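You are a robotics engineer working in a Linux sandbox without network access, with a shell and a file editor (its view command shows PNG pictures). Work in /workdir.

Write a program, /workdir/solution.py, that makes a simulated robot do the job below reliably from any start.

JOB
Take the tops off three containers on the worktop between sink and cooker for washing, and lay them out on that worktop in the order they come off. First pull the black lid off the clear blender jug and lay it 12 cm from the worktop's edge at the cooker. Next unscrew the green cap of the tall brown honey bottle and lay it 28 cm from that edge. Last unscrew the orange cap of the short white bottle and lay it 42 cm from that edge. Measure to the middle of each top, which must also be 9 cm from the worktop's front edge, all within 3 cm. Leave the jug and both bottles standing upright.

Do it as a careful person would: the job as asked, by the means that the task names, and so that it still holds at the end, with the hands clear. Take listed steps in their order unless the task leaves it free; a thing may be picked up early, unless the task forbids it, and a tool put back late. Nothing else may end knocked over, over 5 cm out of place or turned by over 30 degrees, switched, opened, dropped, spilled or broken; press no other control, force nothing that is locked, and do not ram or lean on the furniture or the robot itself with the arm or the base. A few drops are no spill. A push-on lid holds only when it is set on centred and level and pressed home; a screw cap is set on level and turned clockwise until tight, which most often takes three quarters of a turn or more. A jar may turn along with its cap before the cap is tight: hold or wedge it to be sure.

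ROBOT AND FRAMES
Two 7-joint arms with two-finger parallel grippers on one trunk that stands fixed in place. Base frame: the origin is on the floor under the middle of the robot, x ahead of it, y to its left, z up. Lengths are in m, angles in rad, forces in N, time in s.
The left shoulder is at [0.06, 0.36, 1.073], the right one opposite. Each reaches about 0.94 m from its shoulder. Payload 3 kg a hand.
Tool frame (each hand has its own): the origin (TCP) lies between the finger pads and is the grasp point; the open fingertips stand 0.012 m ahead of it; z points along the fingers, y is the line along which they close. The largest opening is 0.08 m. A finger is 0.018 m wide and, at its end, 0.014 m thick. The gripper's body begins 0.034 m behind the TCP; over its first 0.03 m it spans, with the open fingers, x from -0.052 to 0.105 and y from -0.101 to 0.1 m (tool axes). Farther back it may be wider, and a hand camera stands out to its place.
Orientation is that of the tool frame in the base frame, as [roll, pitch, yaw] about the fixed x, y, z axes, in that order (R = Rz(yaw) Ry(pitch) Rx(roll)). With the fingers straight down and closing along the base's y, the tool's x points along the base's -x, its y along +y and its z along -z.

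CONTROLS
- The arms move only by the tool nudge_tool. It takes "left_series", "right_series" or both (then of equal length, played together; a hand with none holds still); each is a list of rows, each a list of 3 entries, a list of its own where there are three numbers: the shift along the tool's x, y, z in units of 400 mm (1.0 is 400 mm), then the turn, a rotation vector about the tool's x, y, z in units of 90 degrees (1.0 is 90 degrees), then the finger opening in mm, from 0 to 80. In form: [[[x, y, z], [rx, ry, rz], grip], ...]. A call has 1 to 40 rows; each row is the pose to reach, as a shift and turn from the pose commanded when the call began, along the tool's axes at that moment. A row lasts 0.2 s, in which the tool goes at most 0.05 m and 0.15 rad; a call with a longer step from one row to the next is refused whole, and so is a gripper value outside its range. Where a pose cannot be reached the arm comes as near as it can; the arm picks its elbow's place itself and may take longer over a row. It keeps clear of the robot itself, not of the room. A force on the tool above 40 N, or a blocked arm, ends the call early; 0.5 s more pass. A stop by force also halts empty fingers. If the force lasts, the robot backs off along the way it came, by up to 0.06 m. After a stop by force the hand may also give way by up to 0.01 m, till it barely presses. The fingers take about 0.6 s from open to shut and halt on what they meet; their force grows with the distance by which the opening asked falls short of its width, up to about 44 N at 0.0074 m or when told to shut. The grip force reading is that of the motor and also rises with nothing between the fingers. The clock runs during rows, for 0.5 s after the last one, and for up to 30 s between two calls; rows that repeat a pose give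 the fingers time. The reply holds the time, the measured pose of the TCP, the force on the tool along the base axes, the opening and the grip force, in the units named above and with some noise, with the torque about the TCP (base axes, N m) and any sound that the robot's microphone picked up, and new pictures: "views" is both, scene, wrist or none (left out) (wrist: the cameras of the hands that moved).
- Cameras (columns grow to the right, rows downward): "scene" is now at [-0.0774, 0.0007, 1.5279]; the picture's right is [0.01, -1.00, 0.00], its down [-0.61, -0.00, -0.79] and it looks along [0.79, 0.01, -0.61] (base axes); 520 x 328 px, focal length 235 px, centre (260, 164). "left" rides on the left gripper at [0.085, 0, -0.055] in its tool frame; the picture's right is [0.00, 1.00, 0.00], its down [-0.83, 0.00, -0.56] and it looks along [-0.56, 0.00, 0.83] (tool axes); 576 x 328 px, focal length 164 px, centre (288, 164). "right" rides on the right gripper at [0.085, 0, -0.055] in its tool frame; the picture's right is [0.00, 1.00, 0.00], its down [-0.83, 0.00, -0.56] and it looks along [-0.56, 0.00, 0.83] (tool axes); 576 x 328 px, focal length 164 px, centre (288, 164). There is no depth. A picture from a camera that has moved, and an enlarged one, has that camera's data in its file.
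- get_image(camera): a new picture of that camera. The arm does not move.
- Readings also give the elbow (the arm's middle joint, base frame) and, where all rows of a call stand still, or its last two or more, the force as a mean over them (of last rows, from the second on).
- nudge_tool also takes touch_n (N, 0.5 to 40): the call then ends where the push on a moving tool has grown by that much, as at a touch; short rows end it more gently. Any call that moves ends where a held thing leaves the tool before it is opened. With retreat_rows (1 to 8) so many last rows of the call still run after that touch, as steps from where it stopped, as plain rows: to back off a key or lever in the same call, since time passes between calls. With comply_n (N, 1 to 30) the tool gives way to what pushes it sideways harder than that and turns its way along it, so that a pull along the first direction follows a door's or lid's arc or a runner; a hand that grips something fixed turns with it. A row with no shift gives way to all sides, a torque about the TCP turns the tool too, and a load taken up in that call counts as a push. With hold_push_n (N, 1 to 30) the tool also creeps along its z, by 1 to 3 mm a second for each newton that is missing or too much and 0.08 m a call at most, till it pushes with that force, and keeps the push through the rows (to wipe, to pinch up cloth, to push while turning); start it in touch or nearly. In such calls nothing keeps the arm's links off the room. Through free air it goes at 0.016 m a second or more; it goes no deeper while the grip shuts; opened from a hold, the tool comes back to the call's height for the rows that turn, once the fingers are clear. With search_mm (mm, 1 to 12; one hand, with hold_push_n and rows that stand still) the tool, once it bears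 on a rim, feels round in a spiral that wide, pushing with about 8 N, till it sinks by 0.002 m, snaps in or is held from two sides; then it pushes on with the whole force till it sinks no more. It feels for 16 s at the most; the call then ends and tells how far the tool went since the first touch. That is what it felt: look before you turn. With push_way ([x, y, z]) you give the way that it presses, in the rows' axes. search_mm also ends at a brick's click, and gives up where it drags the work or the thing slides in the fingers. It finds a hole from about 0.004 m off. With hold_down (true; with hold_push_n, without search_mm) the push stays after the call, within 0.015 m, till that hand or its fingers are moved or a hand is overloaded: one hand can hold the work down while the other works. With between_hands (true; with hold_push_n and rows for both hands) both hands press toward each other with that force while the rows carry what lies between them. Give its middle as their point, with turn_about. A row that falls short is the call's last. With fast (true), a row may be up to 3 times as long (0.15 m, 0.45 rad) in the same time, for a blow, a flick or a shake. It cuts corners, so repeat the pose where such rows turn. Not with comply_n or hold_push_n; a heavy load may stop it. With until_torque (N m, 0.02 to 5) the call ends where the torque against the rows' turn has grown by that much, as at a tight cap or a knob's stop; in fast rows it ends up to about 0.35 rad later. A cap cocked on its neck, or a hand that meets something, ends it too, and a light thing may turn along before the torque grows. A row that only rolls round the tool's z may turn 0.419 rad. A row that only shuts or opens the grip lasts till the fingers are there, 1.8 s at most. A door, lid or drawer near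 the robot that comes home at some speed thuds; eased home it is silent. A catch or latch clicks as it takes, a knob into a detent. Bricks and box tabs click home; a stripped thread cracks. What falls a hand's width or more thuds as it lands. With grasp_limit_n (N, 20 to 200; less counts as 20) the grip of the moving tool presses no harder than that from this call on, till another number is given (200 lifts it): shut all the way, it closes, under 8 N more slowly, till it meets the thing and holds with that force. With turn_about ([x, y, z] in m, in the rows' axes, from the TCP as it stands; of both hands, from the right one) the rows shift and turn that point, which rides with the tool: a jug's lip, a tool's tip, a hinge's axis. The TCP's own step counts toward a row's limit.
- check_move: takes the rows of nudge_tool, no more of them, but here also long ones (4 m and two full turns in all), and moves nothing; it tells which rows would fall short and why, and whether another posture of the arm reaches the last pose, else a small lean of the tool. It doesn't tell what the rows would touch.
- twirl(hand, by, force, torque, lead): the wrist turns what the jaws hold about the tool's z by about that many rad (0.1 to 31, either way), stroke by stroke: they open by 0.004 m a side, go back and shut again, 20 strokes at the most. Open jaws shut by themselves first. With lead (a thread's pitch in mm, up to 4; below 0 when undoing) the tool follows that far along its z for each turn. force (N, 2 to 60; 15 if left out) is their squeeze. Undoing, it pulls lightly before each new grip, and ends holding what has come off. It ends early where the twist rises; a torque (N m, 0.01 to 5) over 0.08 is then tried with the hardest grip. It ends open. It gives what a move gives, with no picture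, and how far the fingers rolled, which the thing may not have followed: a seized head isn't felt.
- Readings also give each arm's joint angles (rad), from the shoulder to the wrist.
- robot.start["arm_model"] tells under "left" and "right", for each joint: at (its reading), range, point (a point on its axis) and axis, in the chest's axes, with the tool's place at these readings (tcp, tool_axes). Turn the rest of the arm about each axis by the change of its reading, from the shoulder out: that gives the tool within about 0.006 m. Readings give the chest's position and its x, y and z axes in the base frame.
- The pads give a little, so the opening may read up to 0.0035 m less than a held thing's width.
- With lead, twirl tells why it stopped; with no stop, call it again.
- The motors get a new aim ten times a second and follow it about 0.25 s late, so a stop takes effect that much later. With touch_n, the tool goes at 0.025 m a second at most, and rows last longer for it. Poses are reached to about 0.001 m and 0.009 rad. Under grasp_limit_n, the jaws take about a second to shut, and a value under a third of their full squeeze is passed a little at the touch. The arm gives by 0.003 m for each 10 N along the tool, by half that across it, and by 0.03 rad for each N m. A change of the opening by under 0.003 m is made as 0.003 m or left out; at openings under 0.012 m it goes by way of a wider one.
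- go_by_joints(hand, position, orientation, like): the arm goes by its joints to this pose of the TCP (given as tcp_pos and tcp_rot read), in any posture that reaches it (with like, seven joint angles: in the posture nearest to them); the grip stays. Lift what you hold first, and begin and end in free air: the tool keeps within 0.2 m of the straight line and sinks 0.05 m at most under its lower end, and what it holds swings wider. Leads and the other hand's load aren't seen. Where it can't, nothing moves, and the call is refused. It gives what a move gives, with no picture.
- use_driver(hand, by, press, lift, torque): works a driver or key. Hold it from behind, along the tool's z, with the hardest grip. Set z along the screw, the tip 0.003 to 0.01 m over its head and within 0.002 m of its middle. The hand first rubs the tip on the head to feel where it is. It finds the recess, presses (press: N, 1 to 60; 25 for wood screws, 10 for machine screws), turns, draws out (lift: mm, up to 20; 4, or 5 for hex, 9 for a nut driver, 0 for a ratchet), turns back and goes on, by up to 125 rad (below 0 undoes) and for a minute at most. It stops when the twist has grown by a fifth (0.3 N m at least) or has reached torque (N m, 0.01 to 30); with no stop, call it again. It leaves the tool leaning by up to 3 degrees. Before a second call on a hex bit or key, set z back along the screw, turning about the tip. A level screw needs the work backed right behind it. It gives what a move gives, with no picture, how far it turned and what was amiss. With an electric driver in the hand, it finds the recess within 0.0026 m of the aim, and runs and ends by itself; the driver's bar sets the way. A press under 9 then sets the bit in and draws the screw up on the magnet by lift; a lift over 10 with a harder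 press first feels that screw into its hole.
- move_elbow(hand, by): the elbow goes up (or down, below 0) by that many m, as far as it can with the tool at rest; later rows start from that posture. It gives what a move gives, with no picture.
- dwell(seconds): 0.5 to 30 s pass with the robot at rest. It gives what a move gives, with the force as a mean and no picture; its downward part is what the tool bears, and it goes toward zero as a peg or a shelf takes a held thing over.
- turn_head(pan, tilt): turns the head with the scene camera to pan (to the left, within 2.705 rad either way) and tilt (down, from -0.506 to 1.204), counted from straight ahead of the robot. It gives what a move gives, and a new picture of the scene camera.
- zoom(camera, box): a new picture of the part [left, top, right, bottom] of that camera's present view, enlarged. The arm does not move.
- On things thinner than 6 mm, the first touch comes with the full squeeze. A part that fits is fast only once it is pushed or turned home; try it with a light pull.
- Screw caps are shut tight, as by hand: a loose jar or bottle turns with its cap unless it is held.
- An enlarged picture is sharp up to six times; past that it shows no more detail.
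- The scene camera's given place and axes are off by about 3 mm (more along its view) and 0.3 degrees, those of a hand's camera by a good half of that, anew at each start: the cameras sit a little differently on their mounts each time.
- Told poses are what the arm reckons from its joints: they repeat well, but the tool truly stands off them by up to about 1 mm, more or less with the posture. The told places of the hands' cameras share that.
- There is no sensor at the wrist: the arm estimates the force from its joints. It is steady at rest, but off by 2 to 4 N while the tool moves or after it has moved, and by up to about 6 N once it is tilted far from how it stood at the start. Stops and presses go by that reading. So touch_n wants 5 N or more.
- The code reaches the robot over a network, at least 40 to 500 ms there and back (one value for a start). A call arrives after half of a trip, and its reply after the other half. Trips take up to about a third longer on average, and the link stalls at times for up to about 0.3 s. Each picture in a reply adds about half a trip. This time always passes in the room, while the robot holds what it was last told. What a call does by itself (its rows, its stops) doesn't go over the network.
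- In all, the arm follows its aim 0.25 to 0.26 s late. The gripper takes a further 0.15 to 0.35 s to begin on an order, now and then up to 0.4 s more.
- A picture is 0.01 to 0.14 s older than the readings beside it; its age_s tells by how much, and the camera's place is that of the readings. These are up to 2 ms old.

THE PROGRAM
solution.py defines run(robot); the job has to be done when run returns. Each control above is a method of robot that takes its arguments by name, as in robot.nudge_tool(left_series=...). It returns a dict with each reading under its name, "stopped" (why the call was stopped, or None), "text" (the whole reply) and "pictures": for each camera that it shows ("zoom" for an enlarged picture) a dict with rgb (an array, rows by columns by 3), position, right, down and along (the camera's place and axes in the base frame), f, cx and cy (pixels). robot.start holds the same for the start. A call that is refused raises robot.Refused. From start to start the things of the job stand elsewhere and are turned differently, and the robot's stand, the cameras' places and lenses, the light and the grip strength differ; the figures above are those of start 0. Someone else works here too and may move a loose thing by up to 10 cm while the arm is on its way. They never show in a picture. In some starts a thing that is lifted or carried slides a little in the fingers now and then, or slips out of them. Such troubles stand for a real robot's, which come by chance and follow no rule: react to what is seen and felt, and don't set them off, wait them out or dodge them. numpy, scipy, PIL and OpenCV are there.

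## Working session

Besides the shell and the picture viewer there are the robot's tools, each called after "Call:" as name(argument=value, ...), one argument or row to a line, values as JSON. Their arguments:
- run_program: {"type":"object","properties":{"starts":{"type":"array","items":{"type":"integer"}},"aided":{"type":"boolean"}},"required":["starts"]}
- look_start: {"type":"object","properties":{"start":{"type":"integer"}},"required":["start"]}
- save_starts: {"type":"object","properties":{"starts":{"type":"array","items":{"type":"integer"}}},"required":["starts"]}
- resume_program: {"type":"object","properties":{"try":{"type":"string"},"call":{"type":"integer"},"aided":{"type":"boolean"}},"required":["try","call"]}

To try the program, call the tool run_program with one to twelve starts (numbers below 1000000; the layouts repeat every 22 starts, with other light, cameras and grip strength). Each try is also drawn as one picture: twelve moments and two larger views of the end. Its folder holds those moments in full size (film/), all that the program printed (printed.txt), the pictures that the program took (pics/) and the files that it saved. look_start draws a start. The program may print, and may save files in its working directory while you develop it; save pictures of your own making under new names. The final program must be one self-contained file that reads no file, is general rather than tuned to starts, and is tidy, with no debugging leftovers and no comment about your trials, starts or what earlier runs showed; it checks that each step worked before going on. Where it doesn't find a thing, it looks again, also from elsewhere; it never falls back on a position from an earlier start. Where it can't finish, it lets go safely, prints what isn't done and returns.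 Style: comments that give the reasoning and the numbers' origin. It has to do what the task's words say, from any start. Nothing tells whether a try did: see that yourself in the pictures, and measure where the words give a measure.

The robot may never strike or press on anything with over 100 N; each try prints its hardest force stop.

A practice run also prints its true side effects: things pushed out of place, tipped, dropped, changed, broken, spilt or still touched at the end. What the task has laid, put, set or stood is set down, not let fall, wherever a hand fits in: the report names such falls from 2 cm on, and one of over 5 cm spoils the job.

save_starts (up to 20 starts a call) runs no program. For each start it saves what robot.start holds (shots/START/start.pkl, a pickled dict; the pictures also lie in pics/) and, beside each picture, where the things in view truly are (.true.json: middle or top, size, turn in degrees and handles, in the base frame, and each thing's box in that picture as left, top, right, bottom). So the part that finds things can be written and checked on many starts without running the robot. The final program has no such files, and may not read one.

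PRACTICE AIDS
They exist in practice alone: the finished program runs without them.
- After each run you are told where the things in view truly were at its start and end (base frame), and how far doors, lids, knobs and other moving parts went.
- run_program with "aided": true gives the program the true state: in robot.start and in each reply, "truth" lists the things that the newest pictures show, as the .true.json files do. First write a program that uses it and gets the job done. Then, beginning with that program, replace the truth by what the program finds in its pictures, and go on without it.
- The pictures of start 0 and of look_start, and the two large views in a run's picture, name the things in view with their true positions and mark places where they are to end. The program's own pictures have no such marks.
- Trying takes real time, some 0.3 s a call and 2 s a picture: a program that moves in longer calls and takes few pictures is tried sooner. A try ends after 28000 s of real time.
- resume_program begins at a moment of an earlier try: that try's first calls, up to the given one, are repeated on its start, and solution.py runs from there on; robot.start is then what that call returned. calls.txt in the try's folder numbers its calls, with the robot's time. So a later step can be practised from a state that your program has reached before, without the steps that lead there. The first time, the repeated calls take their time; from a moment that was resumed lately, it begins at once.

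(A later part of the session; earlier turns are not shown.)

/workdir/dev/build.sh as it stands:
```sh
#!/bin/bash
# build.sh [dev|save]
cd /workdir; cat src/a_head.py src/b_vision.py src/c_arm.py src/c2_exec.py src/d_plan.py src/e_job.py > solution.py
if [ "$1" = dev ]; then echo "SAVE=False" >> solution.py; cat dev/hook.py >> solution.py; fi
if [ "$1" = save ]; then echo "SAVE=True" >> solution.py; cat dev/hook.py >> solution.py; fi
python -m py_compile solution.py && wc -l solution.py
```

```bash
cd /workdir && cat src/b_vision.py src/c_arm.py
```

```text
# ------------------------------------------------------------------------------------ seeing

AROUND = np.column_stack([np.cos(np.arange(32) * np.pi / 16), np.sin(np.arange(32) * np.pi / 16)])


def ramp(x, low, high):
    """0 at low, 1 at high, straight between."""
    return np.clip((x - low) / (high - low), 0, 1)


def grid(centre, half, step):
    """Points (N, 2) of a grid about a centre."""
    axes = [c + np.arange(-h, h + step / 2, step) for c, h in zip(centre, np.broadcast_to(half, 2))]
    return np.stack(np.meshgrid(*axes), -1).reshape(-1, 2)


def raised(spots, height):
    """Points (..., 3) that high over these spots of the worktop."""
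    return np.stack(np.broadcast_arrays(spots[..., 0], spots[..., 1], WORKTOP_Z + height), -1)


class View:
    """A picture with its camera, and how much each pixel looks like the things of the job."""

    def __init__(self, picture, camera, mount_error=(0, 0, 0), white=None):
        self.camera, self.mount_error = camera, mount_error
        self.axes = np.array([picture["right"], picture["down"], picture["along"]], float)
        self.place = np.asarray(picture["position"], float) + np.asarray(mount_error) @ self.axes
        self.f, self.centre = picture["f"], np.array([picture["cx"], picture["cy"]])
        rgb = picture["rgb"].astype(np.float32)
        self.size = np.array(rgb.shape[1::-1])
        # Granite, tiles and the robot are grey and fill most of any view, so the median pixel
        # gives the colour cast and the brightness.  An enlargement takes them from the whole.
        if white is None:
            grey = rgb.mean(2)
            lit = (grey > 40) & (grey < 240)
            white = np.median(rgb[lit] / grey[lit][:, None], 0) * np.median(grey[lit])
        self.white, self.rgb = white, rgb / white
        self.marks = {}
        # A hand's grazing views flatten a circle to a line, which fits too much.
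        self.worst_doubt = 0.05 if camera == "scene" else 0.013

    def enlarged(self, robot, points):
        """A new, enlarged view of the part that shows these points."""
        pixels = self.pixel(points)
        low, high = pixels.min(0), pixels.max(0)
        size = self.size * np.clip(((high - low) / self.size).max(), 1 / 6, 1)
        low = np.clip((low + high - size) / 2, 0, self.size - size)
        reply = robot.zoom(camera=self.camera, box=np.r_[low, low + size].round().tolist())
        return View(reply["pictures"]["zoom"], self.camera, self.mount_error, self.white)

    def doubt(self, point):
        """How far off a place seen in this view may be: twice the errors of the camera's place
        and axes, stretched by a slanting line of sight."""
        place, angle = (0.005, 0.008) if self.camera == "scene" else (0.002, 0.005)
        away = distance(point, self.place)
        return (place + angle * away) * away / max(self.place[2] - point[2], 1e-3)

    def pixel(self, points):
        seen = (points - self.place) @ self.axes.T
        return self.centre + self.f * seen[..., :2] / np.maximum(seen[..., 2:], 1e-3)

    def shows(self, point):
        return (np.abs(self.pixel(point) - self.size / 2) < self.size / 2).all()

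    def read(self, image, pixels, beyond=0):
        """The image's values at these pixels (..., N, 2), or `beyond` outside it."""
        flat = (pixels - 0.5).astype(np.float32).reshape(-1, pixels.shape[-2], 2)
        parts = [cv2.remap(image, flat[i:i + 30000], None, cv2.INTER_LINEAR, borderValue=beyond)
                 for i in range(0, len(flat), 30000)]       # OpenCV takes no more rows at once
        return np.concatenate(parts).reshape(pixels.shape[:-1] + image.shape[2:])

    def mark(self, colour):
        """Per pixel, from 0 to 1: is it the black of the lid, or the green or orange of a cap?"""
        if colour not in self.marks:
            r, g = self.rgb[..., 0], self.rgb[..., 1]
            hue = cv2.cvtColor(self.rgb, cv2.COLOR_RGB2HSV)[..., 0]
            if colour == "black":       # the lid shows 0.05 to 0.45 of the median brightness
                mark = ramp(self.rgb.max(2), 0.8, 0.35)
            elif colour == "green":     # the cap's hue is 138 to 150, the soap's under 128
                mark = ramp(g - r, 0.05, 0.35) * ramp(hue, 126, 136) * ramp(hue, 185, 170)
            else:                       # the cap's hue is 6 to 20, that of wood and cup over 24
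                mark = ramp(r - g, 0.1, 0.55) * ramp((hue + 180) % 360 - 180, 26, 21)
            self.marks[colour] = mark.astype(np.float32)
        return self.marks[colour]

    def outline(self, form, spots):
        """Pixels (N, 32, 2) round the silhouette of a thing at each spot, with their normals."""
        radius, height = np.array(form.outline).T
        # In each level direction the silhouette is formed by the circle that seems outermost.
        outward = ((spots - self.place[:2]) @ AROUND.T)[..., None] + radius
        which = (outward / np.maximum(self.place[2] - WORKTOP_Z - height, 1e-3)).argmax(2)
        rim = spots[:, None] + radius[which][..., None] * AROUND
        pixels = self.pixel(raised(rim, height[which]))
        along = self.pixel(raised(rim + 1e-3 * AROUND[:, ::-1] * (-1, 1), height[which])) - pixels
        normal = along[..., ::-1] * (-1, 1)
        return pixels, normal / (np.linalg.norm(normal, axis=2, keepdims=True) + 1e-9)

    def match(self, form, spots, slack):
        """For each spot, from 0 to 1: how well the outline fits there, give or take the slack."""
        mark = self.mark(form.colour)
        if form.shape == "collar":
            return self.match_collar(mark, *form.outline[0], spots, slack)
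        pixels, normal = self.outline(form, spots)
        scale = self.f / distance(raised(spots, form.outline[-1][1]), self.place)[:, None, None]

        def beside(metres, least_pixels=0.0):
            offset = np.maximum(metres * scale, least_pixels) * normal
            return self.read(mark, pixels - offset), self.read(mark, pixels + offset, beyond=1)

        if form.shape == "ring":
            # A ring has its colour on the line and on neither side.  The neck may hide half.
            on = np.max([self.read(mark, pixels), *np.minimum(beside(slack / 2), 1)], 0)
            off = np.max(beside(slack + 0.003, 2.5), 0)
            return np.maximum(on - off, 0).mean(1) * 1.5
        inside, outside = beside(slack, 1.8)
        if form.shape == "cap":     # upside down, it is just a bright rim round a dark hollow
            return np.maximum(np.maximum(inside, beside(0.001)[0]) - outside, 0).mean(1)
        core = self.read(mark, (pixels + pixels.mean(1, keepdims=True)) / 2).mean(1)
        return np.maximum(inside - outside, 0).mean(1) * ramp(core, 0.2, 0.6)

    def match_collar(self, mark, radius, height, spots, slack):
        """All that shows of the clear jug is the near side of the collar at its foot: a band with
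        granite before it and, through the wall, granite above it.  Glare takes a third."""
        angle = np.arctan2(*(self.place[:2] - spots).T[::-1])[:, None] + np.linspace(-1.3, 1.3, 16)
        outward = np.dstack([np.cos(angle), np.sin(angle)])

        def at(wider, z, beyond):
            points = raised(spots[:, None] + (radius + wider) * outward, z)
            return self.read(mark, self.pixel(points), beyond)

        off = np.maximum(at(slack + 0.002, 0.0, 1), at(-slack, 2 * height + 0.004, 1))
        return np.maximum(at(0.0, height, 0) - off, 0).mean(1) * 1.5

    def find(self, form, centre, half):
        """The best place for a thing within a rectangle, and how well it fits there."""
        radius = form.outline[0][0]
        step = 0.004 if radius < 0.03 else 0.008
        spots = grid(centre, half, step)
        spot = spots[self.match(form, spots, step).argmax()]
        for half, fine in ((2 * step, step / 3), (step, step / 8)):
            spots = grid(spot, half, fine)
            score = self.match(form, spots, 2 * fine)
            # The top of the peak is flat, so its middle is better than its highest point.
            weight = np.maximum(score - 0.9 * score.max(), 0) + 1e-12
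            spot = weight @ spots / weight.sum()
        return spot, float(self.match(form, spot[None], 0.12 * radius)[0])

    def granite_edge(self, axis, across, along, granite_at):
        """Where the granite begins in x (axis 0) or y (axis 1).

        Searches the range `across`, on lines spread over the range `along`.  Beyond the edge it
        is darker (gap, cooker) or coloured (wood).  From before the worktop the slab's face is
        in view too, so the granite ends at that face's foot.
        """
        patch = self.pixel(raised(grid(granite_at, 0.06, 0.003), 0.0))
        granite = np.median(self.read(self.rgb, patch[None])[0], 0)
        steps = np.arange(*across, 0.001)
        spots = np.dstack(np.meshgrid(steps, np.linspace(*along, 80)))[..., ::1 - 2 * axis]
        pixels = self.pixel(raised(spots, -SLAB if axis == 0 else 0.0))
        rgb = np.median(self.read(self.rgb, pixels), 0) / granite
        likeness = np.clip(np.minimum(rgb.mean(1), 1) - 3 * np.abs(rgb[:, 0] - rgb[:, 2]), 0, 1)
        rise = np.convolve(likeness, np.repeat([0.125, -0.125], 8), "same")[8:-8]
        # The cooker has bright rims as well, so the last clear rise counts.
        clear = np.flatnonzero(rise > max(0.6 * rise.max(), 0.25))
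        if not len(clear):
            raise Stuck("an edge of the worktop does not show")
        clear = clear[clear > clear[-1] - 10]
        return float(steps[8 + clear[rise[clear].argmax()]])

    def finger_error(self):
        """How far a hand's camera sits off its told place (camera axes), from the open fingers.

        Each dark pad forms a corner against its white finger.  From a camera in its told place
        the two corners, 0.096 apart, are centred, 0.034 down and 0.0826 away.
        """
        shade = cv2.GaussianBlur(np.log(self.rgb.mean(2) + 0.05), (0, 0), 0.7)
        part = np.linspace(0.15, 0.85, 10)[:, None]
        corners = []
        for side in (-1, 1):
            tries = grid(self.centre + self.f / 0.0826 * np.array([side * 0.048, 0.034]), 13, 0.2)
            score = 1.0
            for edge in (np.array([-12.0, -23.0]), np.array([-10.5, 18.0])):    # px from the corner
                across = np.abs(edge[1]) * np.array([side, -edge[0] / edge[1]]) / np.hypot(*edge)
                line = tries[:, None] + part * edge * [side, 1]
                step = self.read(shade, line + 1.2 * across) - self.read(shade, line - 1.2 * across)
                score = score * np.maximum(step.mean(1), 0)
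            corners.append(tries[score.argmax()] - self.centre)
        depth = 0.096 * self.f / (corners[1][0] - corners[0][0])
        error = np.array([0, 0.034, 0.0826]) - np.r_[np.mean(corners, 0) * depth / self.f, depth]
        plausible = abs(corners[0][1] - corners[1][1]) < 2.5 and np.abs(error).max() < 0.01
        return error if plausible else None


# ---------------------------------------------------------------------------------- the arms

# Balls (x, y, z, radius) in the tool frame that fill out the open hand and the wrist.
HAND = np.array(
    [(0, y, 0.003, 0.009) for y in (-0.046, 0.046)]                             # fingertips
    + [(0, y, -0.02, 0.014) for y in (-0.052, 0.052)]                           # fingers
    + [(0, y, -0.055, 0.025) for y in np.linspace(-0.08, 0.08, 7)]              # body
    + [(0, y, -0.08, 0.03) for y in np.linspace(-0.075, 0.075, 5)]
    + [(0.087, 0, -0.057, 0.024), (0.055, 0, -0.085, 0.015)]                    # camera
    + [(-0.036, 0, -0.06, 0.016), (0, -0.07, -0.12, 0.028), (0, 0.07, -0.12, 0.028)]    # plugs
    + [(0, 0, z, 0.048) for z in (-0.125, -0.165, -0.207, -0.25)])              # wrist

# Joint angles near which postures are sought; the same for both arms, which mirror each other.
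# To work from above the hand is spun by the last joint; to hold a bottle level the forearm is
# rolled over instead, so that the wrist does not hang under the hand and meet the worktop.
FROM_ABOVE = np.array([0.3, 0.1, 0.0, 1.7, 0.0, 0.8, -2.9])
FROM_THE_SIDE = np.array([0.6, 0.2, -0.2, 2.2, -2.0, 1.3, -0.4])
SWIVEL = (-1.8, 1.5), (0.0, 0.8)


def swivelled(posture, toward, lean):
    """The posture with its upper arm leant to one side (see SWIVEL), which swings the elbow."""
    return posture + np.c_[toward, lean, -toward, np.zeros((len(lean), 4))]


def pose(spot, height, yaw, pitch):
    """Poses (..., 5) from spots, heights over the worktop and angles, which are broadcast."""
    spot = np.asarray(spot)
    parts = np.broadcast_arrays(spot[..., 0], spot[..., 1], WORKTOP_Z + height, yaw, pitch)
    return np.stack(parts, -1)


def shifted(poses, back=0.0, up=0.0):
    """The poses drawn back on the level, against their yaw, and raised."""
    yaw = poses[..., 3]
    parts = np.broadcast_arrays(-back * np.cos(yaw), -back * np.sin(yaw), up, 0, 0)
    return poses + np.stack(parts, -1)


def tool_axes(poses):
    """Rotation matrices (..., 3, 3) of the tool in these poses."""
    yaw, pitch = poses[..., 3], poses[..., 4]
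    z = np.stack([np.cos(yaw) * np.cos(pitch), np.sin(yaw) * np.cos(pitch), -np.sin(pitch)], -1)
    y = np.stack([np.sin(yaw), -np.cos(yaw), 0 * yaw], -1)
    return np.stack([np.cross(y, z), y, z], -1)


class ArmModel:
    """An arm's geometry, for many postures (N, 7) at once."""

    def __init__(self, start, side):
        model, chest = start["arm_model"][side], np.array(start["chest axes"])
        self.q0, self.limits = np.array(model["at"]), np.array(model["range"])
        self.limits[0] = -2.0, 1.9      # beyond, it repeats the same postures with less room
        self.limits[3, 0] = 0.5         # here the elbow is stretched to its longest reach
        self.points = np.array(model["point"]) @ chest + start["chest position"]
        self.axes = np.array(model["axis"]) @ chest
        self.axes /= np.linalg.norm(self.axes, axis=1, keepdims=True)
        self.tool = np.eye(4)
        self.tool[:3, :3] = Rotation.from_matrix((model["tool_axes"] @ chest).T).as_matrix()
        self.tool[:3, 3] = model["tcp"] @ chest + start["chest position"]
        self.twists = np.zeros((7, 4, 4))
        self.twists[:, :3, :3] = np.cross(np.eye(3), self.axes[:, None])
        self.twists[:, :3, 3] = np.cross(self.points, self.axes)

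        # Balls (link, centre, radius) for the rest of the arm.  The forearm bulges inward.
        self.inward = 1 if side == "right" else -1
        shoulder, elbow, wrist = self.points[[1, 3, 4]]
        back, bulge = -self.inward * self.axes[4], 0.07 * self.inward * self.axes[5]
        balls = [(6, self.tool[:3] @ (*ball[:3], 1), ball[3]) for ball in HAND]
        balls += [(4, wrist + s * back + bulge, 0.055) for s in (0, 0.08, 0.16)]
        balls += [(4, wrist + s * back, 0.058) for s in (0, 0.17, 0.25, 0.33)]
        balls += [(2, elbow, 0.085), (2, (shoulder + elbow) / 2, 0.08)]
        self.links, centres, self.radii = map(np.array, zip(*balls))
        self.centres = np.c_[centres, np.ones(len(balls))][..., None]

    def motions(self, q):
        """How each link has moved (N, 7, 4, 4) from where the arm model has it."""
        angle = (q - self.q0)[..., None, None]
        moved = (np.eye(4) + np.sin(angle) * self.twists
                 + (1 - np.cos(angle)) * (self.twists @ self.twists))
        for i in range(1, 7):
            moved[:, i] = moved[:, i - 1] @ moved[:, i]
        return moved

    def balls(self, q):
        return (self.motions(q)[:, self.links, :3] @ self.centres)[..., 0]

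    def reach(self, q, poses, rounds):
        """Postures for the poses, got from q by the least joint motion, as the robot gets them;
        and by how much they miss.  The robot weighs 1 rad as 0.3 m."""
        wanted = tool_axes(poses)
        for left_to_do in range(rounds, -1, -1):
            moved = self.motions(q)
            tool = moved[:, 6] @ self.tool
            turn = np.cross(tool[:, :3, :3], wanted, axis=1).sum(2) / 2
            error = np.c_[poses[:, :3] - tool[:, :3, 3], 0.3 * turn]
            if not left_to_do:
                return q, np.linalg.norm(error, axis=1)
            axes = (moved[..., :3, :3] @ self.axes[..., None])[..., 0]
            points = (moved[..., :3, :3] @ self.points[..., None])[..., 0] + moved[..., :3, 3]
            effect = np.dstack([np.cross(axes, tool[:, None, :3, 3] - points), 0.3 * axes])
            damped = effect.transpose(0, 2, 1) @ effect + 1e-4 * np.eye(6)
            step = (effect @ np.linalg.solve(damped, error[..., None]))[..., 0]
            step /= np.maximum(np.abs(step).max(1, keepdims=True) / 0.4, 1)
            q = np.clip(q + step, *self.limits.T)

    def follow(self, q, way):
        """Postures and misses (steps, N, ...) along straight legs through the poses."""
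        steps = [self.reach(q, way[0], 20)]
        for start, end in zip(way, way[1:]):
            count = 1 + int((np.abs(end - start) / (0.04, 0.04, 0.04, 0.25, 0.25)).max())
            for part in np.arange(1, count + 1) / count:
                steps.append(self.reach(steps[-1][0], start + part * (end - start), 3))
        return map(np.array, zip(*steps))
```

```bash
cd /workdir && cat src/c2_exec.py src/d_plan.py
```

```text
class Arm:
    """Moves one of the robot's arms and reads it."""

    def __init__(self, robot, side, readings):
        self.robot, self.side, self.readings = robot, side, readings
        self.model = ArmModel(robot.start, side)
        self.shoulder = self.model.points[0, :2]
        self.aim = np.zeros(5)      # the commanded pose, from which rows count
        self.opening = 80
        self.aside = False          # out of the other arm's way
        self.finger_errors = []
        self.view(robot.start)

    @property
    def q(self):
        return np.array(self.readings[f"{self.side}_joint angles"])

    def call(self, control, **arguments):
        reply = getattr(self.robot, control)(**arguments)
        self.readings.update(reply)
        return reply

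    def view(self, reply=None):
        """What the hand's camera sees.  The first views of the open fingers calibrate it."""
        picture = (reply or self.call("get_image", camera=self.side))["pictures"][self.side]
        if len(self.finger_errors) < 5 and self.width() > 0.079:
            error = View(picture, self.side).finger_error()
            self.finger_errors += [] if error is None else [error]
        return View(picture, self.side, np.median(self.finger_errors or [np.zeros(3)], 0))

    def width(self):
        return self.readings[f"{self.side}_gripper_width"]

    def holds(self, width):
        """Whether the fingers are shut on something that wide."""
        if self.opening == 0 and self.readings[f"{self.side}_grasp_force"] < 15:
            self.grip(0)        # a slack grip: where the fingers end up tells what they still have
        return self.opening == 0 and abs(self.width() - width) < 0.004

    def grip(self, opening):
        self.opening = opening
        self.call("nudge_tool", **{f"{self.side}_series": [[[0, 0, 0], [0, 0, 0], opening]] * 2})

    def release(self):
        """Open the hand without shifting what it held: take the strain out of the arm by aiming
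        at where it is, and let the pads come free before the fingers open wide."""
        if self.opening == 0 and self.width() > 0.01:
            self.move(np.r_[self.readings[f"{self.side}_tcp_pos"], self.aim[3:]])
            self.grip(min(1000 * self.width() + 6, 80))
        if self.width() < 0.078:
            self.grip(80)

    def put_down(self, lowest):
        """Lower the load till it stands, at most to that height of the TCP, and let go."""
        floor, touched = pose(self.aim[:2], lowest, *self.aim[3:]), np.inf
        # A touch may be just the force reading's wander, so it has to come twice at one height.
        while not self.feel(floor, 0.012) and touched - self.aim[2] > 0.003:
            touched = self.aim[2]
        self.release()

    def resume_from_readings(self):
        """After a stop the commanded pose is where the tool got to."""
        axes = Rotation.from_euler("xyz", self.readings[f"{self.side}_tcp_rot"]).as_matrix()
        turn = np.arctan2(axes[0, 1], -axes[1, 1]) - self.aim[3]
        self.aim = np.r_[self.readings[f"{self.side}_tcp_pos"],
                         self.aim[3] + (turn + np.pi) % (2 * np.pi) - np.pi,
                         np.arctan2(-axes[2, 2], axes[2, 0])]

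    def move(self, *way, speed=0.2, **options):
        """Go straight through the poses; tell whether the hand got to the last without a stop."""
        self.aside = False
        poses = [self.aim]
        for end in way:     # a row lasts 0.2 s and may turn 0.15 rad
            change = end - poses[-1]
            count = max(np.linalg.norm(change[:3]) / (0.2 * speed), np.linalg.norm(change[3:]) / 0.14)
            poses += list(np.linspace(poses[-1], end, 2 + int(count))[1:])
        for first in range(1, len(poses), 20):      # so that a call turns by less than half a turn
            part, axes = np.array(poses[first:first + 20]), tool_axes(self.aim)
            shifts = (part[:, :3] - self.aim[:3]) @ axes / 0.4
            turns = Rotation.from_matrix(axes.T @ tool_axes(part)).as_rotvec() / (90 * DEG)
            rows = [[s, t, self.opening] for s, t in zip(shifts.tolist(), turns.tolist())]
            reply = self.call("nudge_tool", **{f"{self.side}_series": rows}, **options)
            self.aim = part[-1]
            if reply["stopped"] or distance(reply[f"{self.side}_tcp_pos"], self.aim[:3]) > 0.01:
                self.resume_from_readings()
                return False
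        return True

    def feel(self, end, speed=0.025):
        """Move gently; tell whether nothing was met.  The force reading wanders by 4 N."""
        return self.move(end, speed=speed, touch_n=8)

    def swing(self, end, posture=None):
        """Go by the joints to a pose in free air."""
        if posture is None:
            posture = self.model.reach(FROM_ABOVE[None], end[None], 30)[0][0]
        with warnings.catch_warnings():     # a level hand's roll and yaw are one angle
            warnings.simplefilter("ignore")
            angles = Rotation.from_matrix(tool_axes(end)).as_euler("xyz")
        reply = self.call("go_by_joints", hand=self.side, position=end[:3].tolist(),
                          orientation=angles.tolist(), like=posture.tolist())
        self.aim, self.aside = end, False
        if reply["stopped"]:
            self.resume_from_readings()
            raise Stuck(f"the {self.side} arm is blocked")

    def park(self):
        """Wait high up at the side, where the head's camera can see past the arm."""
        if not self.aside:
            self.swing(pose((0.42, -0.48 * self.model.inward), 0.43, 0.0, 40 * DEG))
            self.aside = True


# ---------------------------------------------------------------------------------- planning

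HIGH = 0.35         # height for travel: 0.09 over the jug, as go_by_joints may sink by 0.05
HOVER = 0.045       # height over a grip for the last look; all of the hand is then above the thing
# The fingers reach 0.02 down a bottle.  Should it slip out when lifted a little more than that,
# it lands upright and clear of them, instead of being dragged over by its top.
GLIDE = 0.025
STROKE = 0.87       # turn per grip; the hands pass each other within 25 degrees either way
LEAST_GAP = 0.004   # a path with less room than this is not taken
AMPLE_GAP = 0.012   # and with more than this, no better one is sought


@dataclass
class Plan:
    way: np.ndarray         # poses, joined by straight legs
    posture: np.ndarray     # joint angles in the first of them
    gap: float              # the least room on the way


def outside(*overhangs):
    """Distance to a box or a cylinder from the overhangs along its axes; below 0 within it."""
    apart = np.sqrt(sum(np.maximum(overhang, 0) ** 2 for overhang in overhangs))
    return apart + np.minimum(reduce(np.maximum, overhangs), 0)


def gaps_to(cylinders, x, y, z, wide=0.0):
    """From points, or from level discs of that radius about them, to the nearest cylinder."""
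    return np.min([outside(np.sqrt((x - u) ** 2 + (y - v) ** 2) - radius - wide,
                           z - WORKTOP_Z - height) for u, v, radius, height in cylinders], 0)


def load_gaps(cylinders, load, way):
    """Room (N, ...) round a thing that hangs in the fingers on this way."""
    way = np.array(np.broadcast_arrays(*way))
    x, y, z = np.moveaxis(np.linspace(way[:-1], way[1:], 20)[..., :3], -1, 0)
    return gaps_to(cylinders, x, y, z - load.grip_z, load.solid[0][0]).min(0).T


def evolve(rate, low, high):
    """A choice within the bounds that `rate` gives a low cost, by differential evolution: choices
    are moved toward good ones and by the difference of two others.  Returns cost and choice."""
    choices = RANDOM.uniform(low, high, (500, len(low)))
    cost = rate(*choices.T)[0]
    for done in range(25):
        order = np.argsort(cost)[:60]
        choices, cost = choices[order], cost[order]
        if done >= 4 and cost[0] < 1.5:     # ample room
            break
        good, a, b = (choices[RANDOM.integers(n, size=60)] for n in (15, 60, 60))
        moved = choices + 0.5 * (good - choices) + 0.6 * (a - b)
        moved = np.where(RANDOM.random(moved.shape) < 0.7, np.clip(moved, low, high), choices)
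        moved_cost = rate(*moved.T)[0]
        choices[moved_cost < cost] = moved[moved_cost < cost]
        cost = np.minimum(cost, moved_cost)
    return cost.min(), choices[cost.argmin()].tolist()


def search(rate, *ranges):
    """What `rate` tells of the best choice within the ranges."""
    low, high = np.array(ranges, float).T
    found = [evolve(rate, low, high)]
    # A cramped result, unless it is hopeless, may be just the wrong one of several gaps.
    while len(found) < 4 and 3 < min(found)[0] < 100:
        found.append(evolve(rate, low, high))
    return rate(*np.array(min(found)[1])[:, None])[1:]


class Planner:
    """Finds paths that keep clear of the kitchen, the things and the other arm."""

    def __init__(self, corner, things):
        self.corner, self.things = corner, things
        far = 9.0
        # Boxes (low and high corner), from the worktop's front corner at the cooker.
        self.boxes = np.array([
            [(-0.06, -far, -far), (far, -0.02, 0.0)],       # cooker's knobs and handle
            [(0.44, -far, -far), (far, far, 0.18)],         # soap, cup and knife block
            [(0.56, -far, -far), (far, far, far)],          # wall
            [(0.22, -far, 0.61), (far, far, far)],          # wall cupboards and hood
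            [(0.27, 0.80, -far), (far, far, 0.36)],         # tap
            [(0.0, 1.05, -far), (far, far, 0.40)],          # dish rack
        ]) + (*corner, WORKTOP_Z)
        self.boxes = np.r_[self.boxes, [[(-far, -0.12, -far), (0.0, 0.12, 1.65)]]]      # head

    def goal(self, container):
        return self.corner + (FROM_FRONT, container.from_cooker)

    def cylinders(self, but=None):
        """(x, y, radius, height) of all that stands on the worktop, but for one thing."""
        return [(*thing.spot.tolist(), *part) for thing in self.things
                if thing is not but and thing.spot is not None for part in thing.form.solid]

    def gaps(self, model, q, cylinders, other):
        """Room (N, ...) round each ball of an arm, and to its joints' limits (0.1 m a rad)."""
        centres = model.balls(q)
        x, y, z = np.moveaxis(centres, -1, 0).astype(np.float32, order="C")
        gap = gaps_to(cylinders, x, y, z)
        for low, high in self.boxes.tolist():
            overhangs = [np.maximum(a - v, v - b) for a, v, b in zip(low, (x, y, z), high)]
            gap = np.minimum(gap, outside(*overhangs))
        if other is not None:
            balls = np.c_[other.model.balls(other.q[None])[0], other.model.radii]
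            for u, v, w, radius in balls[balls[:, 3] > 0.02].tolist():
                gap = np.minimum(gap, np.sqrt((x - u) ** 2 + (y - v) ** 2 + (z - w) ** 2) - radius)
        # The worktop's height is known well, so a third of the room will do there.  The first
        # two balls are the fingertips, which are meant to come close to it.
        level = 3 * (outside(self.corner[0] - x, z - WORKTOP_Z) - model.radii)[:, 2:]
        joints = 0.1 * np.minimum(q - model.limits[:, 0], model.limits[:, 1] - q)
        return np.c_[gap - model.radii, level, joints]

    def rate(self, arm, q, way, cylinders, other=None, extra=(), swing=True):
        """Cost (N) of each of N ways, begun in a posture near q, and the first one's plan.

        With swing, the move by joints from the present posture to that one counts too; `extra`
        holds further gaps (N, ...).
        """
        way = np.array(np.broadcast_arrays(*way))
        postures, miss = arm.model.follow(np.broadcast_to(q, (way.shape[1], 7)), way)
        first = postures[0]
        if swing:
            postures = np.r_[np.linspace(arm.q + 0 * first, first, 5)[1:-1], postures]
        gaps = self.gaps(arm.model, postures.reshape(-1, 7), cylinders, other)
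        # A miss of 0.002 counts as no room at all.
        gaps = np.column_stack([gaps.reshape(*postures.shape[:2], -1).min(0),
                                0.04 - 20 * miss.max(0), *extra])
        # Room beyond some 0.04 is hardly worth a longer way, more joint motion or an elbow
        # swung out, which would cramp the next move.
        cost = np.logaddexp.reduce((0.02 - gaps) / 0.008, axis=1, initial=0)
        cost += 0.3 * distance(way[1:, :, :3], way[:-1, :, :3]).sum(0)
        cost += 0.02 * np.abs(np.diff(postures, axis=0, prepend=arm.q + 0 * first[None])).sum((0, 2))
        cost += 0.2 * postures[-1, :, 2] ** 2
        return cost, Plan(way[:, 0], first[0], gaps[0].min())

    def via(self):
        """The ranges for a point to pass on the way: over the worktop, in case the load falls."""
        return [(low + 0.06, low + size - 0.04) for low, size in zip(self.corner, WORKTOP_SIZE)]

    def carry(self, arm, other, thing, load, goal):
        """Way to pick up the thing, or the load that lies on it, and to set it down at the goal:
        high, hover, grip, lifted, via, over the goal, down, hover, high."""
        lift, cylinders = GLIDE, self.cylinders(but=thing)
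        if load is not thing.form:      # the lid reaches 0.009 into the jug, which stays behind
            lift = 0.04
            cylinders.append((*thing.spot, *JUG.opened.solid[0]))
        bearing = np.arctan2(*(thing.spot - arm.model.points[0, :2])[::-1])

        def rate(yaw, pitch, back, leave, x, y, *elbow):
            grip = pose(thing.spot, thing.form.grip_z, yaw, pitch)
            down = pose(goal, load.grip_z, yaw, pitch)
            carried = [shifted(grip, up=lift), pose(np.c_[x, y], thing.form.grip_z + lift, yaw, pitch),
                       shifted(down, up=GLIDE), down]
            way = [shifted(grip, back, HIGH - thing.form.grip_z), shifted(grip, 0.02, HOVER), grip,
                   *carried, shifted(down, 0.02, HOVER), shifted(down, leave, HIGH - load.grip_z)]
            room = load_gaps(cylinders, load, carried)
            return self.rate(arm, swivelled(FROM_ABOVE, *elbow), way, cylinders, other, [room])

        return search(rate, (bearing - 1.2, bearing + 1.2), load.pitch, (0.03, 0.18), (0.03, 0.18),
                      *self.via(), *SWIVEL)[0]

    def opening(self, turner, holder, bottle, container, in_place):
        """Where to open a bottle, the turning hand's way (high, hover, both ends of a stroke) and
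        the holding hand's (rest, abreast, near, hold)."""
        cylinders = self.cylinders(but=bottle)

        def rate(x, y, yaw, *elbows):
            spot = np.c_[x, y]
            # The pads meet the bottle 0.006 ahead of the TCP, which keeps the hands apart.
            hold = shifted(pose(spot, container.hold_z, yaw, 0.0), 0.006)
            abreast = shifted(hold, x - self.corner[0] + 0.05, 0.04)
            rest = pose((0.53, -0.38), 0.38, 0 * yaw, 0.0)
            holding = self.rate(holder, swivelled(FROM_THE_SIDE, *elbows[:2]),
                                [rest, abreast, shifted(hold, 0.07), hold], cylinders, swing=False)
            grip = pose(spot, container.turn_z, yaw - STROKE / 2, 90 * DEG)
            way = [shifted(grip, 0.06, HIGH - container.turn_z), shifted(grip, up=HOVER), grip,
                   grip + (0, 0, 0, STROKE, 0)]
            # The bottle needs room to stand, and must leave the hand room to lay the cap.
            room = gaps_to(cylinders, x, y, WORKTOP_Z, container.closed.solid[0][0])
            clear = distance(spot, self.goal(container)) - 0.7 * container.turn_z
            turning = self.rate(turner, swivelled(FROM_ABOVE, *elbows[2:]), way, cylinders,
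                                extra=[room, clear, x - self.corner[0] - 0.035])
            return holding[0] + turning[0], spot[0], turning[1], holding[1]

        ranges = zip(bottle.spot, bottle.spot) if in_place else (
            self.corner[0] + np.array([0.05, 0.2]), self.corner[1] + np.array([0.3, 0.64]))
        return search(rate, *ranges, (-0.3, 0.5), *SWIVEL, *SWIVEL)

    def lay(self, arm, other, top, goal):
        """Way to lay down the cap in the fingers: here, via, over the goal, down, hover, high.

        Tilting it a little lengthens the reach, and it still drops flat.
        """
        homeward = arm.model.points[0, :2] - goal

        def rate(yaw, tilt, leave, x, y):
            down = pose(goal, top.grip_z, yaw, 90 * DEG - tilt)
            via = np.c_[x, y, arm.aim[2] + 0 * x, (arm.aim[3:] + down[:, 3:]) / 2]
            high = pose(goal + leave[:, None] * homeward, HIGH, yaw, down[:, 4])
            way = [arm.aim, via, shifted(down, up=GLIDE), down, shifted(down, up=HOVER + 0.01), high]
            cost, plan = self.rate(arm, arm.q, way, self.cylinders(), other, swing=False,
                                   extra=[load_gaps(self.cylinders(), top, way[:4])])
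            return cost + 3 * abs(tilt), plan

        return search(rate, (-1.3, 4.2), (-10 * DEG, 10 * DEG), (0, 0.2), *self.via())[0]

    def retreat(self, arm, other):
        """Way up from wherever the open hand is: here, hover, high."""
        def rate(x, y):
            rise = max(WORKTOP_Z + HIGH - arm.aim[2], 0)
            aside = np.c_[x, y, np.zeros((len(x), 3))]
            way = [arm.aim, shifted(arm.aim + aside / 5, up=min(HOVER, rise)),
                   shifted(arm.aim + aside, up=rise)]
            return self.rate(arm, arm.q, way, self.cylinders(), other, swing=False)

        return search(rate, (-0.2, 0.1), (-0.2, 0.2))[0]
```

```bash
cd /workdir && cat dev/hook.py dev/inject.py dev/sum.py; ls runs | tail -20
```

```text
# ---- dev hook
import builtins, pickle, time as _time
_log = open('log.txt', 'a')
def log(*a): builtins.print(*a, file=_log); _log.flush()
TRUE = {}
NAMES = {'jug':'blender lid','lid':'blender lid','open jug':'blender jug','honey bottle':'honey bottle cap','open honey bottle':'honey bottle','green cap':'honey bottle cap','white bottle':'sweetener bottle cap','open white bottle':'sweetener bottle','orange cap':'sweetener bottle cap'}
def _f(v, n): return ' '.join(f'%.{n}f' % x for x in v)
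def _truth(r):
    for t in r.get('truth') or []:
        if 'centre' in t and 'yaw' in t and 'fork' not in t['name'] and 'spoon' not in t['name']:
            o = TRUE.get(t['name'])
            if o is None or np.abs(np.subtract(o['centre'], t['centre'])).max() > 0.004 or abs(o['tilt'] - t['tilt']) > 3: log('      TRUE', t['name'], t['centre'], t['yaw'], t['tilt'])
        TRUE[t['name']] = t
def _true_xy(form):
    t = TRUE.get(NAMES[form.name])
    if t is None or 'yaw' not in t: return None
    c = np.array(t['centre'][:2])
    if form.name == 'open jug': c = c - 0.027 * np.array([np.cos(t['yaw'] * DEG), np.sin(t['yaw'] * DEG)])
    return c
_call = Arm.call; _n = [0]
def call(self, control, **a):
    t = _time.time()
    try: r = _call(self, control, **a)
    except Exception as e: log('REFUSED', control, e); raise
    _truth(r); h = self.side; L = self.readings
    if control not in ('get_image', 'turn_head'):
        rows = a.get(h + '_series', [])
        log(f"{L['clock']:6.1f} {h[0]} {control[:5]}{len(rows):2d}{'T' if 'touch_n' in a else ' '} p={_f(L[h+'_tcp_pos'],4)} F={_f(L[h+'_ft_force'],0)} oF={_f(L[('left' if h=='right' else 'right')+'_ft_force'],0)} w={L[h+'_gripper_width']} g={L[h+'_grasp_force']} q={_f(L[h+'_joint angles'],2)}", (r['stopped'] or '')[:150], *[l for l in r['text'].split('\n') if 'sound' in l.lower() or 'heard' in l.lower()])
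        if control == 'go_by_joints' and np.abs(self.q - a['like']).max() > 0.05: log('      POSTURE wanted', _f(a['like'], 2))
    return r
Arm.call = call
_vinit = View.__init__; SAVED = []
def vinit(self, picture, camera, mount_error=(0, 0, 0), white=None):
    _vinit(self, picture, camera, mount_error, white); self.picture = picture; self.zoomed = white is not None
View.__init__ = vinit
_notice = Job.notice
def notice(self, view, things=None):
    before = {t: (t.form, t.spot, t.doubt) for t in self.things}
    seen = _notice(self, view, things); out = []
    for t in self.things:
        b = before[t]
        if things and t not in things: continue
        c = _true_xy(t.form); sc = view.find(t.form, t.spot, 0.01)[1] if t.spot is not None else 0
        e = '?' if t.spot is None else _f(t.spot, 3) if c is None else _f((t.spot - c) * 1000, 0)
        out.append(f"{t.form.name}{'*' if t.spot is not b[1] else '' if t in seen else '-'}[{e}|{sc:.2f}|{t.doubt*1000:.0f}]")
    log('      see', view.camera[0] + ('Z' if view.zoomed else ''), *out)
    if TRUE and SAVE: SAVED.append(dict(picture=view.picture, camera=view.camera, mount=view.mount_error, white=view.white, zoomed=view.zoomed, corner=self.planner.corner, things=[(t.form.name, _true_xy(t.form), TRUE.get(NAMES[t.form.name])) for t in self.things]))
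    return seen
Job.notice = notice
def _wrap(cls, name, show):
    f = getattr(cls, name)
    def g(self, *a, **k):
        t = _time.time(); r = f(self, *a, **k); log('   PLAN', name, show(r), f'{_time.time()-t:.0f}s'); return r
    setattr(cls, name, g)
_p = lambda p: f"gap={p.gap*1000:.0f} at={_f(p.way[2][:3],3)} yaw={p.way[2][3]/DEG:.0f} pitch={p.way[2][4]/DEG:.0f}"
for _k in ('carry', 'lay', 'retreat'): _wrap(Planner, _k, _p)
_wrap(Planner, 'opening', lambda r: _p(r[1]) + ' | ' + _p(r[2]))
def _trace(name):
    f = getattr(Job, name)
    def g(self, *a, **k):
        log('==', name, *[x.form.name if isinstance(x, Thing) else x.closed.name if isinstance(x, Container) else x.side if isinstance(x, Arm) else '' for x in a]); return f(self, *a, **k)
    setattr(Job, name, g)
for _k in ('carry', 'unscrew', 'search_for', 'let_go', 'check_all'): _trace(_k)
_pinit = Planner.__init__
def pinit(self, corner, things):
    _pinit(self, corner, things); t = TRUE.get('sink worktop')
    log('   corner', _f(corner, 4), '' if t is None else _f((corner - t['top'][:2] + (0.21, 0.36)) * 1000, 0))
Planner.__init__ = pinit
_run = run
def run(robot):
    _truth(robot.start)
    try: _run(robot)
    finally:
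        if SAVED: pickle.dump(SAVED, open('views.pkl', 'wb'))
def print(*a): builtins.print(*a); log('== PRINT', *a)
# ---- dev fault injection, by start number
import os
SC = int(os.getcwd().split('start')[-1]) % 10
_done = set(); _rg = np.random.default_rng(SC); _skip = [0]
def once(k):
    if k in _done: return False
    _done.add(k); log('== INJECT', k); return True
def off(job, t):
    while True:
        a = _rg.uniform(0, 7); p = t.spot + _rg.uniform(0.06, 0.1) * np.array([np.cos(a), np.sin(a)]); d = p - job.planner.corner
        if 0.07 < d[0] < 0.36 and 0.1 < d[1] < 0.66 and all(distance(p, o.spot) > 0.14 for o in job.things if o is not t): return p
_open = Job.open
def open_(self, kind):
    t = self.containers[kind]
    if SC in (0, 1) and once('belief ' + t.form.name): t.spot = off(self, t); t.doubt = 0.004; _skip[0] = SC
    return _open(self, kind)
Job.open = open_
_unch = Job.unchanged
def unch(self, *a):
    if _skip[0]: _skip[0] -= 1; return True
    return _unch(self, *a)
Job.unchanged = unch
_deliver = Job.deliver
def deliver(self, arm, load, way, way_up):
    n = load.form.name; top = n in ('lid', 'green cap', 'orange cap'); k = None
    if SC == 2 and top: k = 1 if n == 'lid' else 0
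    if SC == 3 and top: k = len(way) - 1
    if SC == 4 and not top: k = 2
    if SC == 5 and top: k = 1 if n == 'lid' else 0
    if k is not None and once('drop ' + n):
        for end, speed in way[:k]: arm.move(end, speed=speed)
        if SC == 5:
            d = way[-1][0][:2] - arm.aim[:2]; d = d / np.linalg.norm(d) * (0.06 if n == 'lid' else 0.018)
            arm.move(arm.aim + (*d, 0, 0, 0))
        arm.grip(1000 * arm.width() + 3); arm.grip(0)
    if SC == 6 and top and once('mislay ' + n):
        d = np.array([0.0, 0.0, 0, 0, 0]); d[:2] = {'lid': (0.0, 0.05), 'green cap': (0.05, 0.0), 'orange cap': (-0.04, -0.03)}[n]
        goal = way[-1][0][:2]; look = self.look; self.look = lambda *a: []
        _deliver(self, arm, load, way[:-1] + [(way[-1][0] + d, 0.12)], [way_up[0] + d, *way_up[1:]]); del self.look
        load.spot, load.doubt = goal, 0.004; return
    return _deliver(self, arm, load, way, way_up)
Job.deliver = deliver
import sys,re,glob
# short digest of a dev log: everything unusual
for d in sys.argv[1:]:
  for d in sorted(glob.glob(f'/workdir/runs/{d}_*')):
    print('#####',d.split('/')[-1]); out=[]
    for l in open(d+'/log.txt'):
        l=l.rstrip()
        if l.startswith('=='): out.append('\n'+l.replace(' bottle','').strip())
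        elif 'corner' in l: out.append(l.strip())
        elif 'PLAN' in l: out.append(l.split()[1][0].upper()+'/'.join(re.findall(r'gap=(-?\d+)',l)))
        elif 'REFUSED' in l: out.append(l.strip())
        elif 'stopped' in l and 'as much as' not in l: out.append('{'+l[:9]+l[l.index('stopped')+8:][:120]+'}')
        elif 'sound' in l or 'heard' in l: out.append('{'+l[:9]+l[-60:]+'}')
        elif ' see ' in l:
            for n,a,b in re.findall(r'([a-z ]+)\*\[(-?\d+) (-?\d+)\|',l):
                if max(abs(int(a)),abs(int(b)))>(25 if 'see s' in l else 8): out.append(f'<{n.strip()} {a},{b}>')
    print(' '.join(out).replace('\n== ','; '))
015_start4
016_start100
016_start101
016_start102
016_start103
016_start104
016_start105
016_start106
016_start107
016_start108
016_start109
017_start105
018_start105
019_start200
019_start201
019_start202
019_start203
019_start204
019_start205
019_start206
```

```bash
cd /workdir && dev/build.sh dev && cat dev/inject.py >> solution.py && python -m py_compile solution.py
```

```text
1185 solution.py
```

Call:
run_program(
  starts=[201,202,203,205],
  aided=true,
)

```text
start 201: the program ran to its end; ended at 430 s after 220 calls; force stops 0; side effects: none; picture: runs/020_start201/film.png
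truly, at the start (base frame, m): blender lid middle [0.8, -0.132, 1.14], turned -105.0 degrees; sink worktop top [0.73, 0.02, 0.9], turned -90.0 degrees; honey bottle middle [0.599, 0.264, 1.006], turned -126.0 degrees; honey bottle cap middle [0.599, 0.264, 1.108], turned -126.0 degrees; sweetener bottle middle [0.845, 0.103, 0.958], turned 179.0 degrees; sweetener bottle cap middle [0.845, 0.103, 1.011], turned 179.0 degrees; blender jug middle [0.8, -0.159, 1.015], turned -90.0 degrees
truly, at the end (base frame, m): blender lid middle [0.612, -0.216, 0.918], turned -105.0 degrees; sink worktop top [0.73, 0.02, 0.9], turned -90.0 degrees; honey bottle middle [0.599, 0.263, 1.006], turned -125.0 degrees; honey bottle cap middle [0.609, -0.056, 0.908], turned -101.0 degrees; sweetener bottle middle [0.846, 0.102, 0.958], turned 179.0 degrees; sweetener bottle cap middle [0.61, 0.084, 0.908], turned -63.0 degrees; front left burner knob middle [0.481, -0.43, 0.838], turned to 0.0 degrees (shut 0.0, open 160.0)
truly, parts that move: cutlery drawer slides from 0 (shut) to 390 (open) mm: 0 at the start, 0 to 0 on the way, 0 at the end; front left burner knob turns from 0 (shut) to 160 (open) degrees: 0 at the start, 0 to 0 on the way, 0 at the end; back left burner knob turns from 0 (shut) to 160 (open) degrees: 0 at the start, 0 to 0 on the way, 0 at the end; soap dispenser pump slides from 0 (shut) to 13 (open) mm: -0 at the start, -0 to -0 on the way, -0 at the end; utensil drawer slides from 0 (shut) to 390 (open) mm: 0 at the start, 0 to 0 on the way, 0 at the end; cold tap turns from 0 (shut) to 70 (open) degrees: 0 at the start, 0 to 0 on the way, 0 at the end
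A try to take off the lid and lay it down failed: there is no room to carry the lid.
The three tops are laid out.

start 202: the program ran to its end; ended at 563 s after 340 calls; force stops 0; side effects: none; picture: runs/020_start202/film.png
truly, at the start (base frame, m): blender lid middle [0.85, -0.142, 1.14], turned -105.0 degrees; sink worktop top [0.78, 0.02, 0.9], turned -90.0 degrees; honey bottle middle [0.873, 0.166, 1.006], turned -70.0 degrees; honey bottle cap middle [0.873, 0.166, 1.108], turned -70.0 degrees; sweetener bottle middle [0.87, 0.274, 0.958], turned 19.0 degrees; sweetener bottle cap middle [0.87, 0.274, 1.011], turned 19.0 degrees
truly, at the end (base frame, m): blender lid middle [0.661, -0.218, 0.918], turned -105.0 degrees; sink worktop top [0.78, 0.02, 0.9], turned -90.0 degrees; honey bottle middle [0.873, 0.166, 1.006], turned -68.0 degrees; honey bottle cap middle [0.659, -0.053, 0.908], turned 6.0 degrees; sweetener bottle middle [0.87, 0.274, 0.958], turned 17.0 degrees; sweetener bottle cap middle [0.663, 0.084, 0.908], turned 17.0 degrees; front left burner knob middle [0.531, -0.43, 0.838], turned to 0.0 degrees (shut 0.0, open 160.0)
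truly, parts that move: cutlery drawer slides from 0 (shut) to 390 (open) mm: 0 at the start, 0 to 0 on the way, 0 at the end; front left burner knob turns from 0 (shut) to 160 (open) degrees: 0 at the start, 0 to 0 on the way, 0 at the end; back left burner knob turns from 0 (shut) to 160 (open) degrees: 0 at the start, 0 to 0 on the way, 0 at the end; soap dispenser pump slides from 0 (shut) to 13 (open) mm: -0 at the start, -0 to -0 on the way, -0 at the end; cold tap turns from 0 (shut) to 70 (open) degrees: 0 at the start, 0 to 0 on the way, 0 at the end; utensil drawer slides from 0 (shut) to 390 (open) mm: 0 at the start, 0 to 0 on the way, 0 at the end; hot tap turns from 0 (shut) to 70 (open) degrees: 0 at the start, 0 to 0 on the way, 0 at the end
A try to take off the lid and lay it down failed: the lid slipped from the fingers.
A try to take off the green cap and lay it down failed: the green cap slipped from the fingers.
A try to take off the orange cap and lay it down failed: the orange cap slipped from the fingers.
A try to put the white bottle back failed: the open white bottle slipped from the fingers.
The three tops are laid out.

start 203: the program ran to its end; ended at 550 s after 299 calls; force stops 0; side effects: sweetener/cap was dropped, not set down; blender lid was dropped, not set down; blender lid was let fall 21 cm into its place; sweetener bottle cap was let fall 14 cm into its place; picture: runs/020_start203/film.png
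truly, at the start (base frame, m): blender lid middle [0.9, -0.21, 1.14], turned -105.0 degrees; sink worktop top [0.83, -0.03, 0.9], turned -90.0 degrees; honey bottle middle [0.803, -0.078, 1.006], turned -110.0 degrees; honey bottle cap middle [0.803, -0.078, 1.108], turned -110.0 degrees; sweetener bottle middle [0.755, 0.094, 0.958], turned 3.0 degrees; sweetener bottle cap middle [0.755, 0.094, 1.011], turned 3.0 degrees
truly, at the end (base frame, m): blender lid middle [0.708, -0.265, 0.918], turned -106.0 degrees; sink worktop top [0.83, -0.03, 0.9], turned -90.0 degrees; honey bottle middle [0.804, -0.078, 1.006], turned -110.0 degrees; honey bottle cap middle [0.712, -0.106, 0.908], turned -137.0 degrees; sweetener bottle middle [0.754, 0.094, 0.958], turned 0.0 degrees; sweetener bottle cap middle [0.71, 0.034, 0.908], turned -170.0 degrees
truly, parts that move: front left burner knob turns from 0 (shut) to 160 (open) degrees: 0 at the start, 0 to 0 on the way, 0 at the end; cutlery drawer slides from 0 (shut) to 390 (open) mm: 0 at the start, 0 to 0 on the way, 0 at the end; back left burner knob turns from 0 (shut) to 160 (open) degrees: 0 at the start, 0 to 0 on the way, 0 at the end; soap dispenser pump slides from 0 (shut) to 13 (open) mm: -0 at the start, -0 to -0 on the way, -0 at the end; cold tap turns from 0 (shut) to 70 (open) degrees: 0 at the start, 0 to 0 on the way, 0 at the end; utensil drawer slides from 0 (shut) to 390 (open) mm: 0 at the start, 0 to 0 on the way, 0 at the end
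A try to take off the lid and lay it down failed: the lid slipped from the fingers.
A try to take off the green cap and lay it down failed: the green cap slipped from the fingers.
A try to take off the orange cap and lay it down failed: the orange cap slipped from the fingers.
The three tops are laid out.

start 205: the program ran to its end; ended at 957 s after 314 calls; force stops 0; side effects: sweetener was pushed out of place; sweetener/cap was dropped, not set down; sweetener bottle cap was let fall 15 cm into its place; picture: runs/020_start205/film.png
truly, at the start (base frame, m): blender lid middle [0.9, -0.101, 1.14], turned -105.0 degrees; sink worktop top [0.83, 0.02, 0.9], turned -90.0 degrees; honey bottle middle [0.782, 0.166, 1.006], turned 45.0 degrees; honey bottle cap middle [0.782, 0.166, 1.108], turned 45.0 degrees; sweetener bottle middle [0.825, 0.302, 0.958], turned -60.0 degrees; sweetener bottle cap middle [0.825, 0.302, 1.011], turned -60.0 degrees
truly, at the end (base frame, m): blender lid middle [0.717, -0.216, 0.918], turned -106.0 degrees; sink worktop top [0.83, 0.02, 0.9], turned -90.0 degrees; honey bottle middle [0.782, 0.167, 1.006], turned 45.0 degrees; honey bottle cap middle [0.713, -0.056, 0.908], turned 18.0 degrees; sweetener bottle middle [0.676, 0.304, 0.958], turned -60.0 degrees; sweetener bottle cap middle [0.754, 0.242, 0.908], turned -178.0 degrees; front left burner knob middle [0.581, -0.43, 0.838], turned to 0.0 degrees (shut 0.0, open 160.0)
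truly, parts that move: cutlery drawer slides from 0 (shut) to 390 (open) mm: 0 at the start, 0 to 0 on the way, 0 at the end; front left burner knob turns from 0 (shut) to 160 (open) degrees: 0 at the start, 0 to 0 on the way, 0 at the end; back left burner knob turns from 0 (shut) to 160 (open) degrees: 0 at the start, 0 to 0 on the way, 0 at the end; soap dispenser pump slides from 0 (shut) to 13 (open) mm: -0 at the start, -0 to -0 on the way, -0 at the end; utensil drawer slides from 0 (shut) to 390 (open) mm: 0 at the start, 0 to 0 on the way, 0 at the end; cold tap turns from 0 (shut) to 70 (open) degrees: 0 at the start, 0 to 0 on the way, 0 at the end; hot tap turns from 0 (shut) to 70 (open) degrees: 0 at the start, 0 to 0 on the way, 0 at the end
A try to take off the lid and lay it down failed: the lid slipped from the fingers.
A try to take off the green cap and lay it down failed: the green cap slipped from the fingers.
A try to take off the orange cap and lay it down failed: the orange cap slipped from the fingers.
A try to lay the orange cap right failed: there is no room to carry the orange cap.
A try to lay the orange cap right failed: there is no room to carry the orange cap.
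A try to lay the orange cap right failed: there is no room to carry the orange cap.
A try to lay the orange cap right failed: there is no room to carry the orange cap.
A try to lay the orange cap right failed: there is no room to carry the orange cap.
A try to lay the orange cap right failed: there is no room to carry the orange cap.
A try to lay the orange cap right failed: there is no room to carry the orange cap.
A try to lay the orange cap right failed: there is no room to carry the orange cap.
A try to lay the orange cap right failed: there is no room to carry the orange cap.
A try to lay the orange cap right failed: there is no room to carry the orange cap.
Not done: lay the orange cap right; put the white bottle back; look all over.
```

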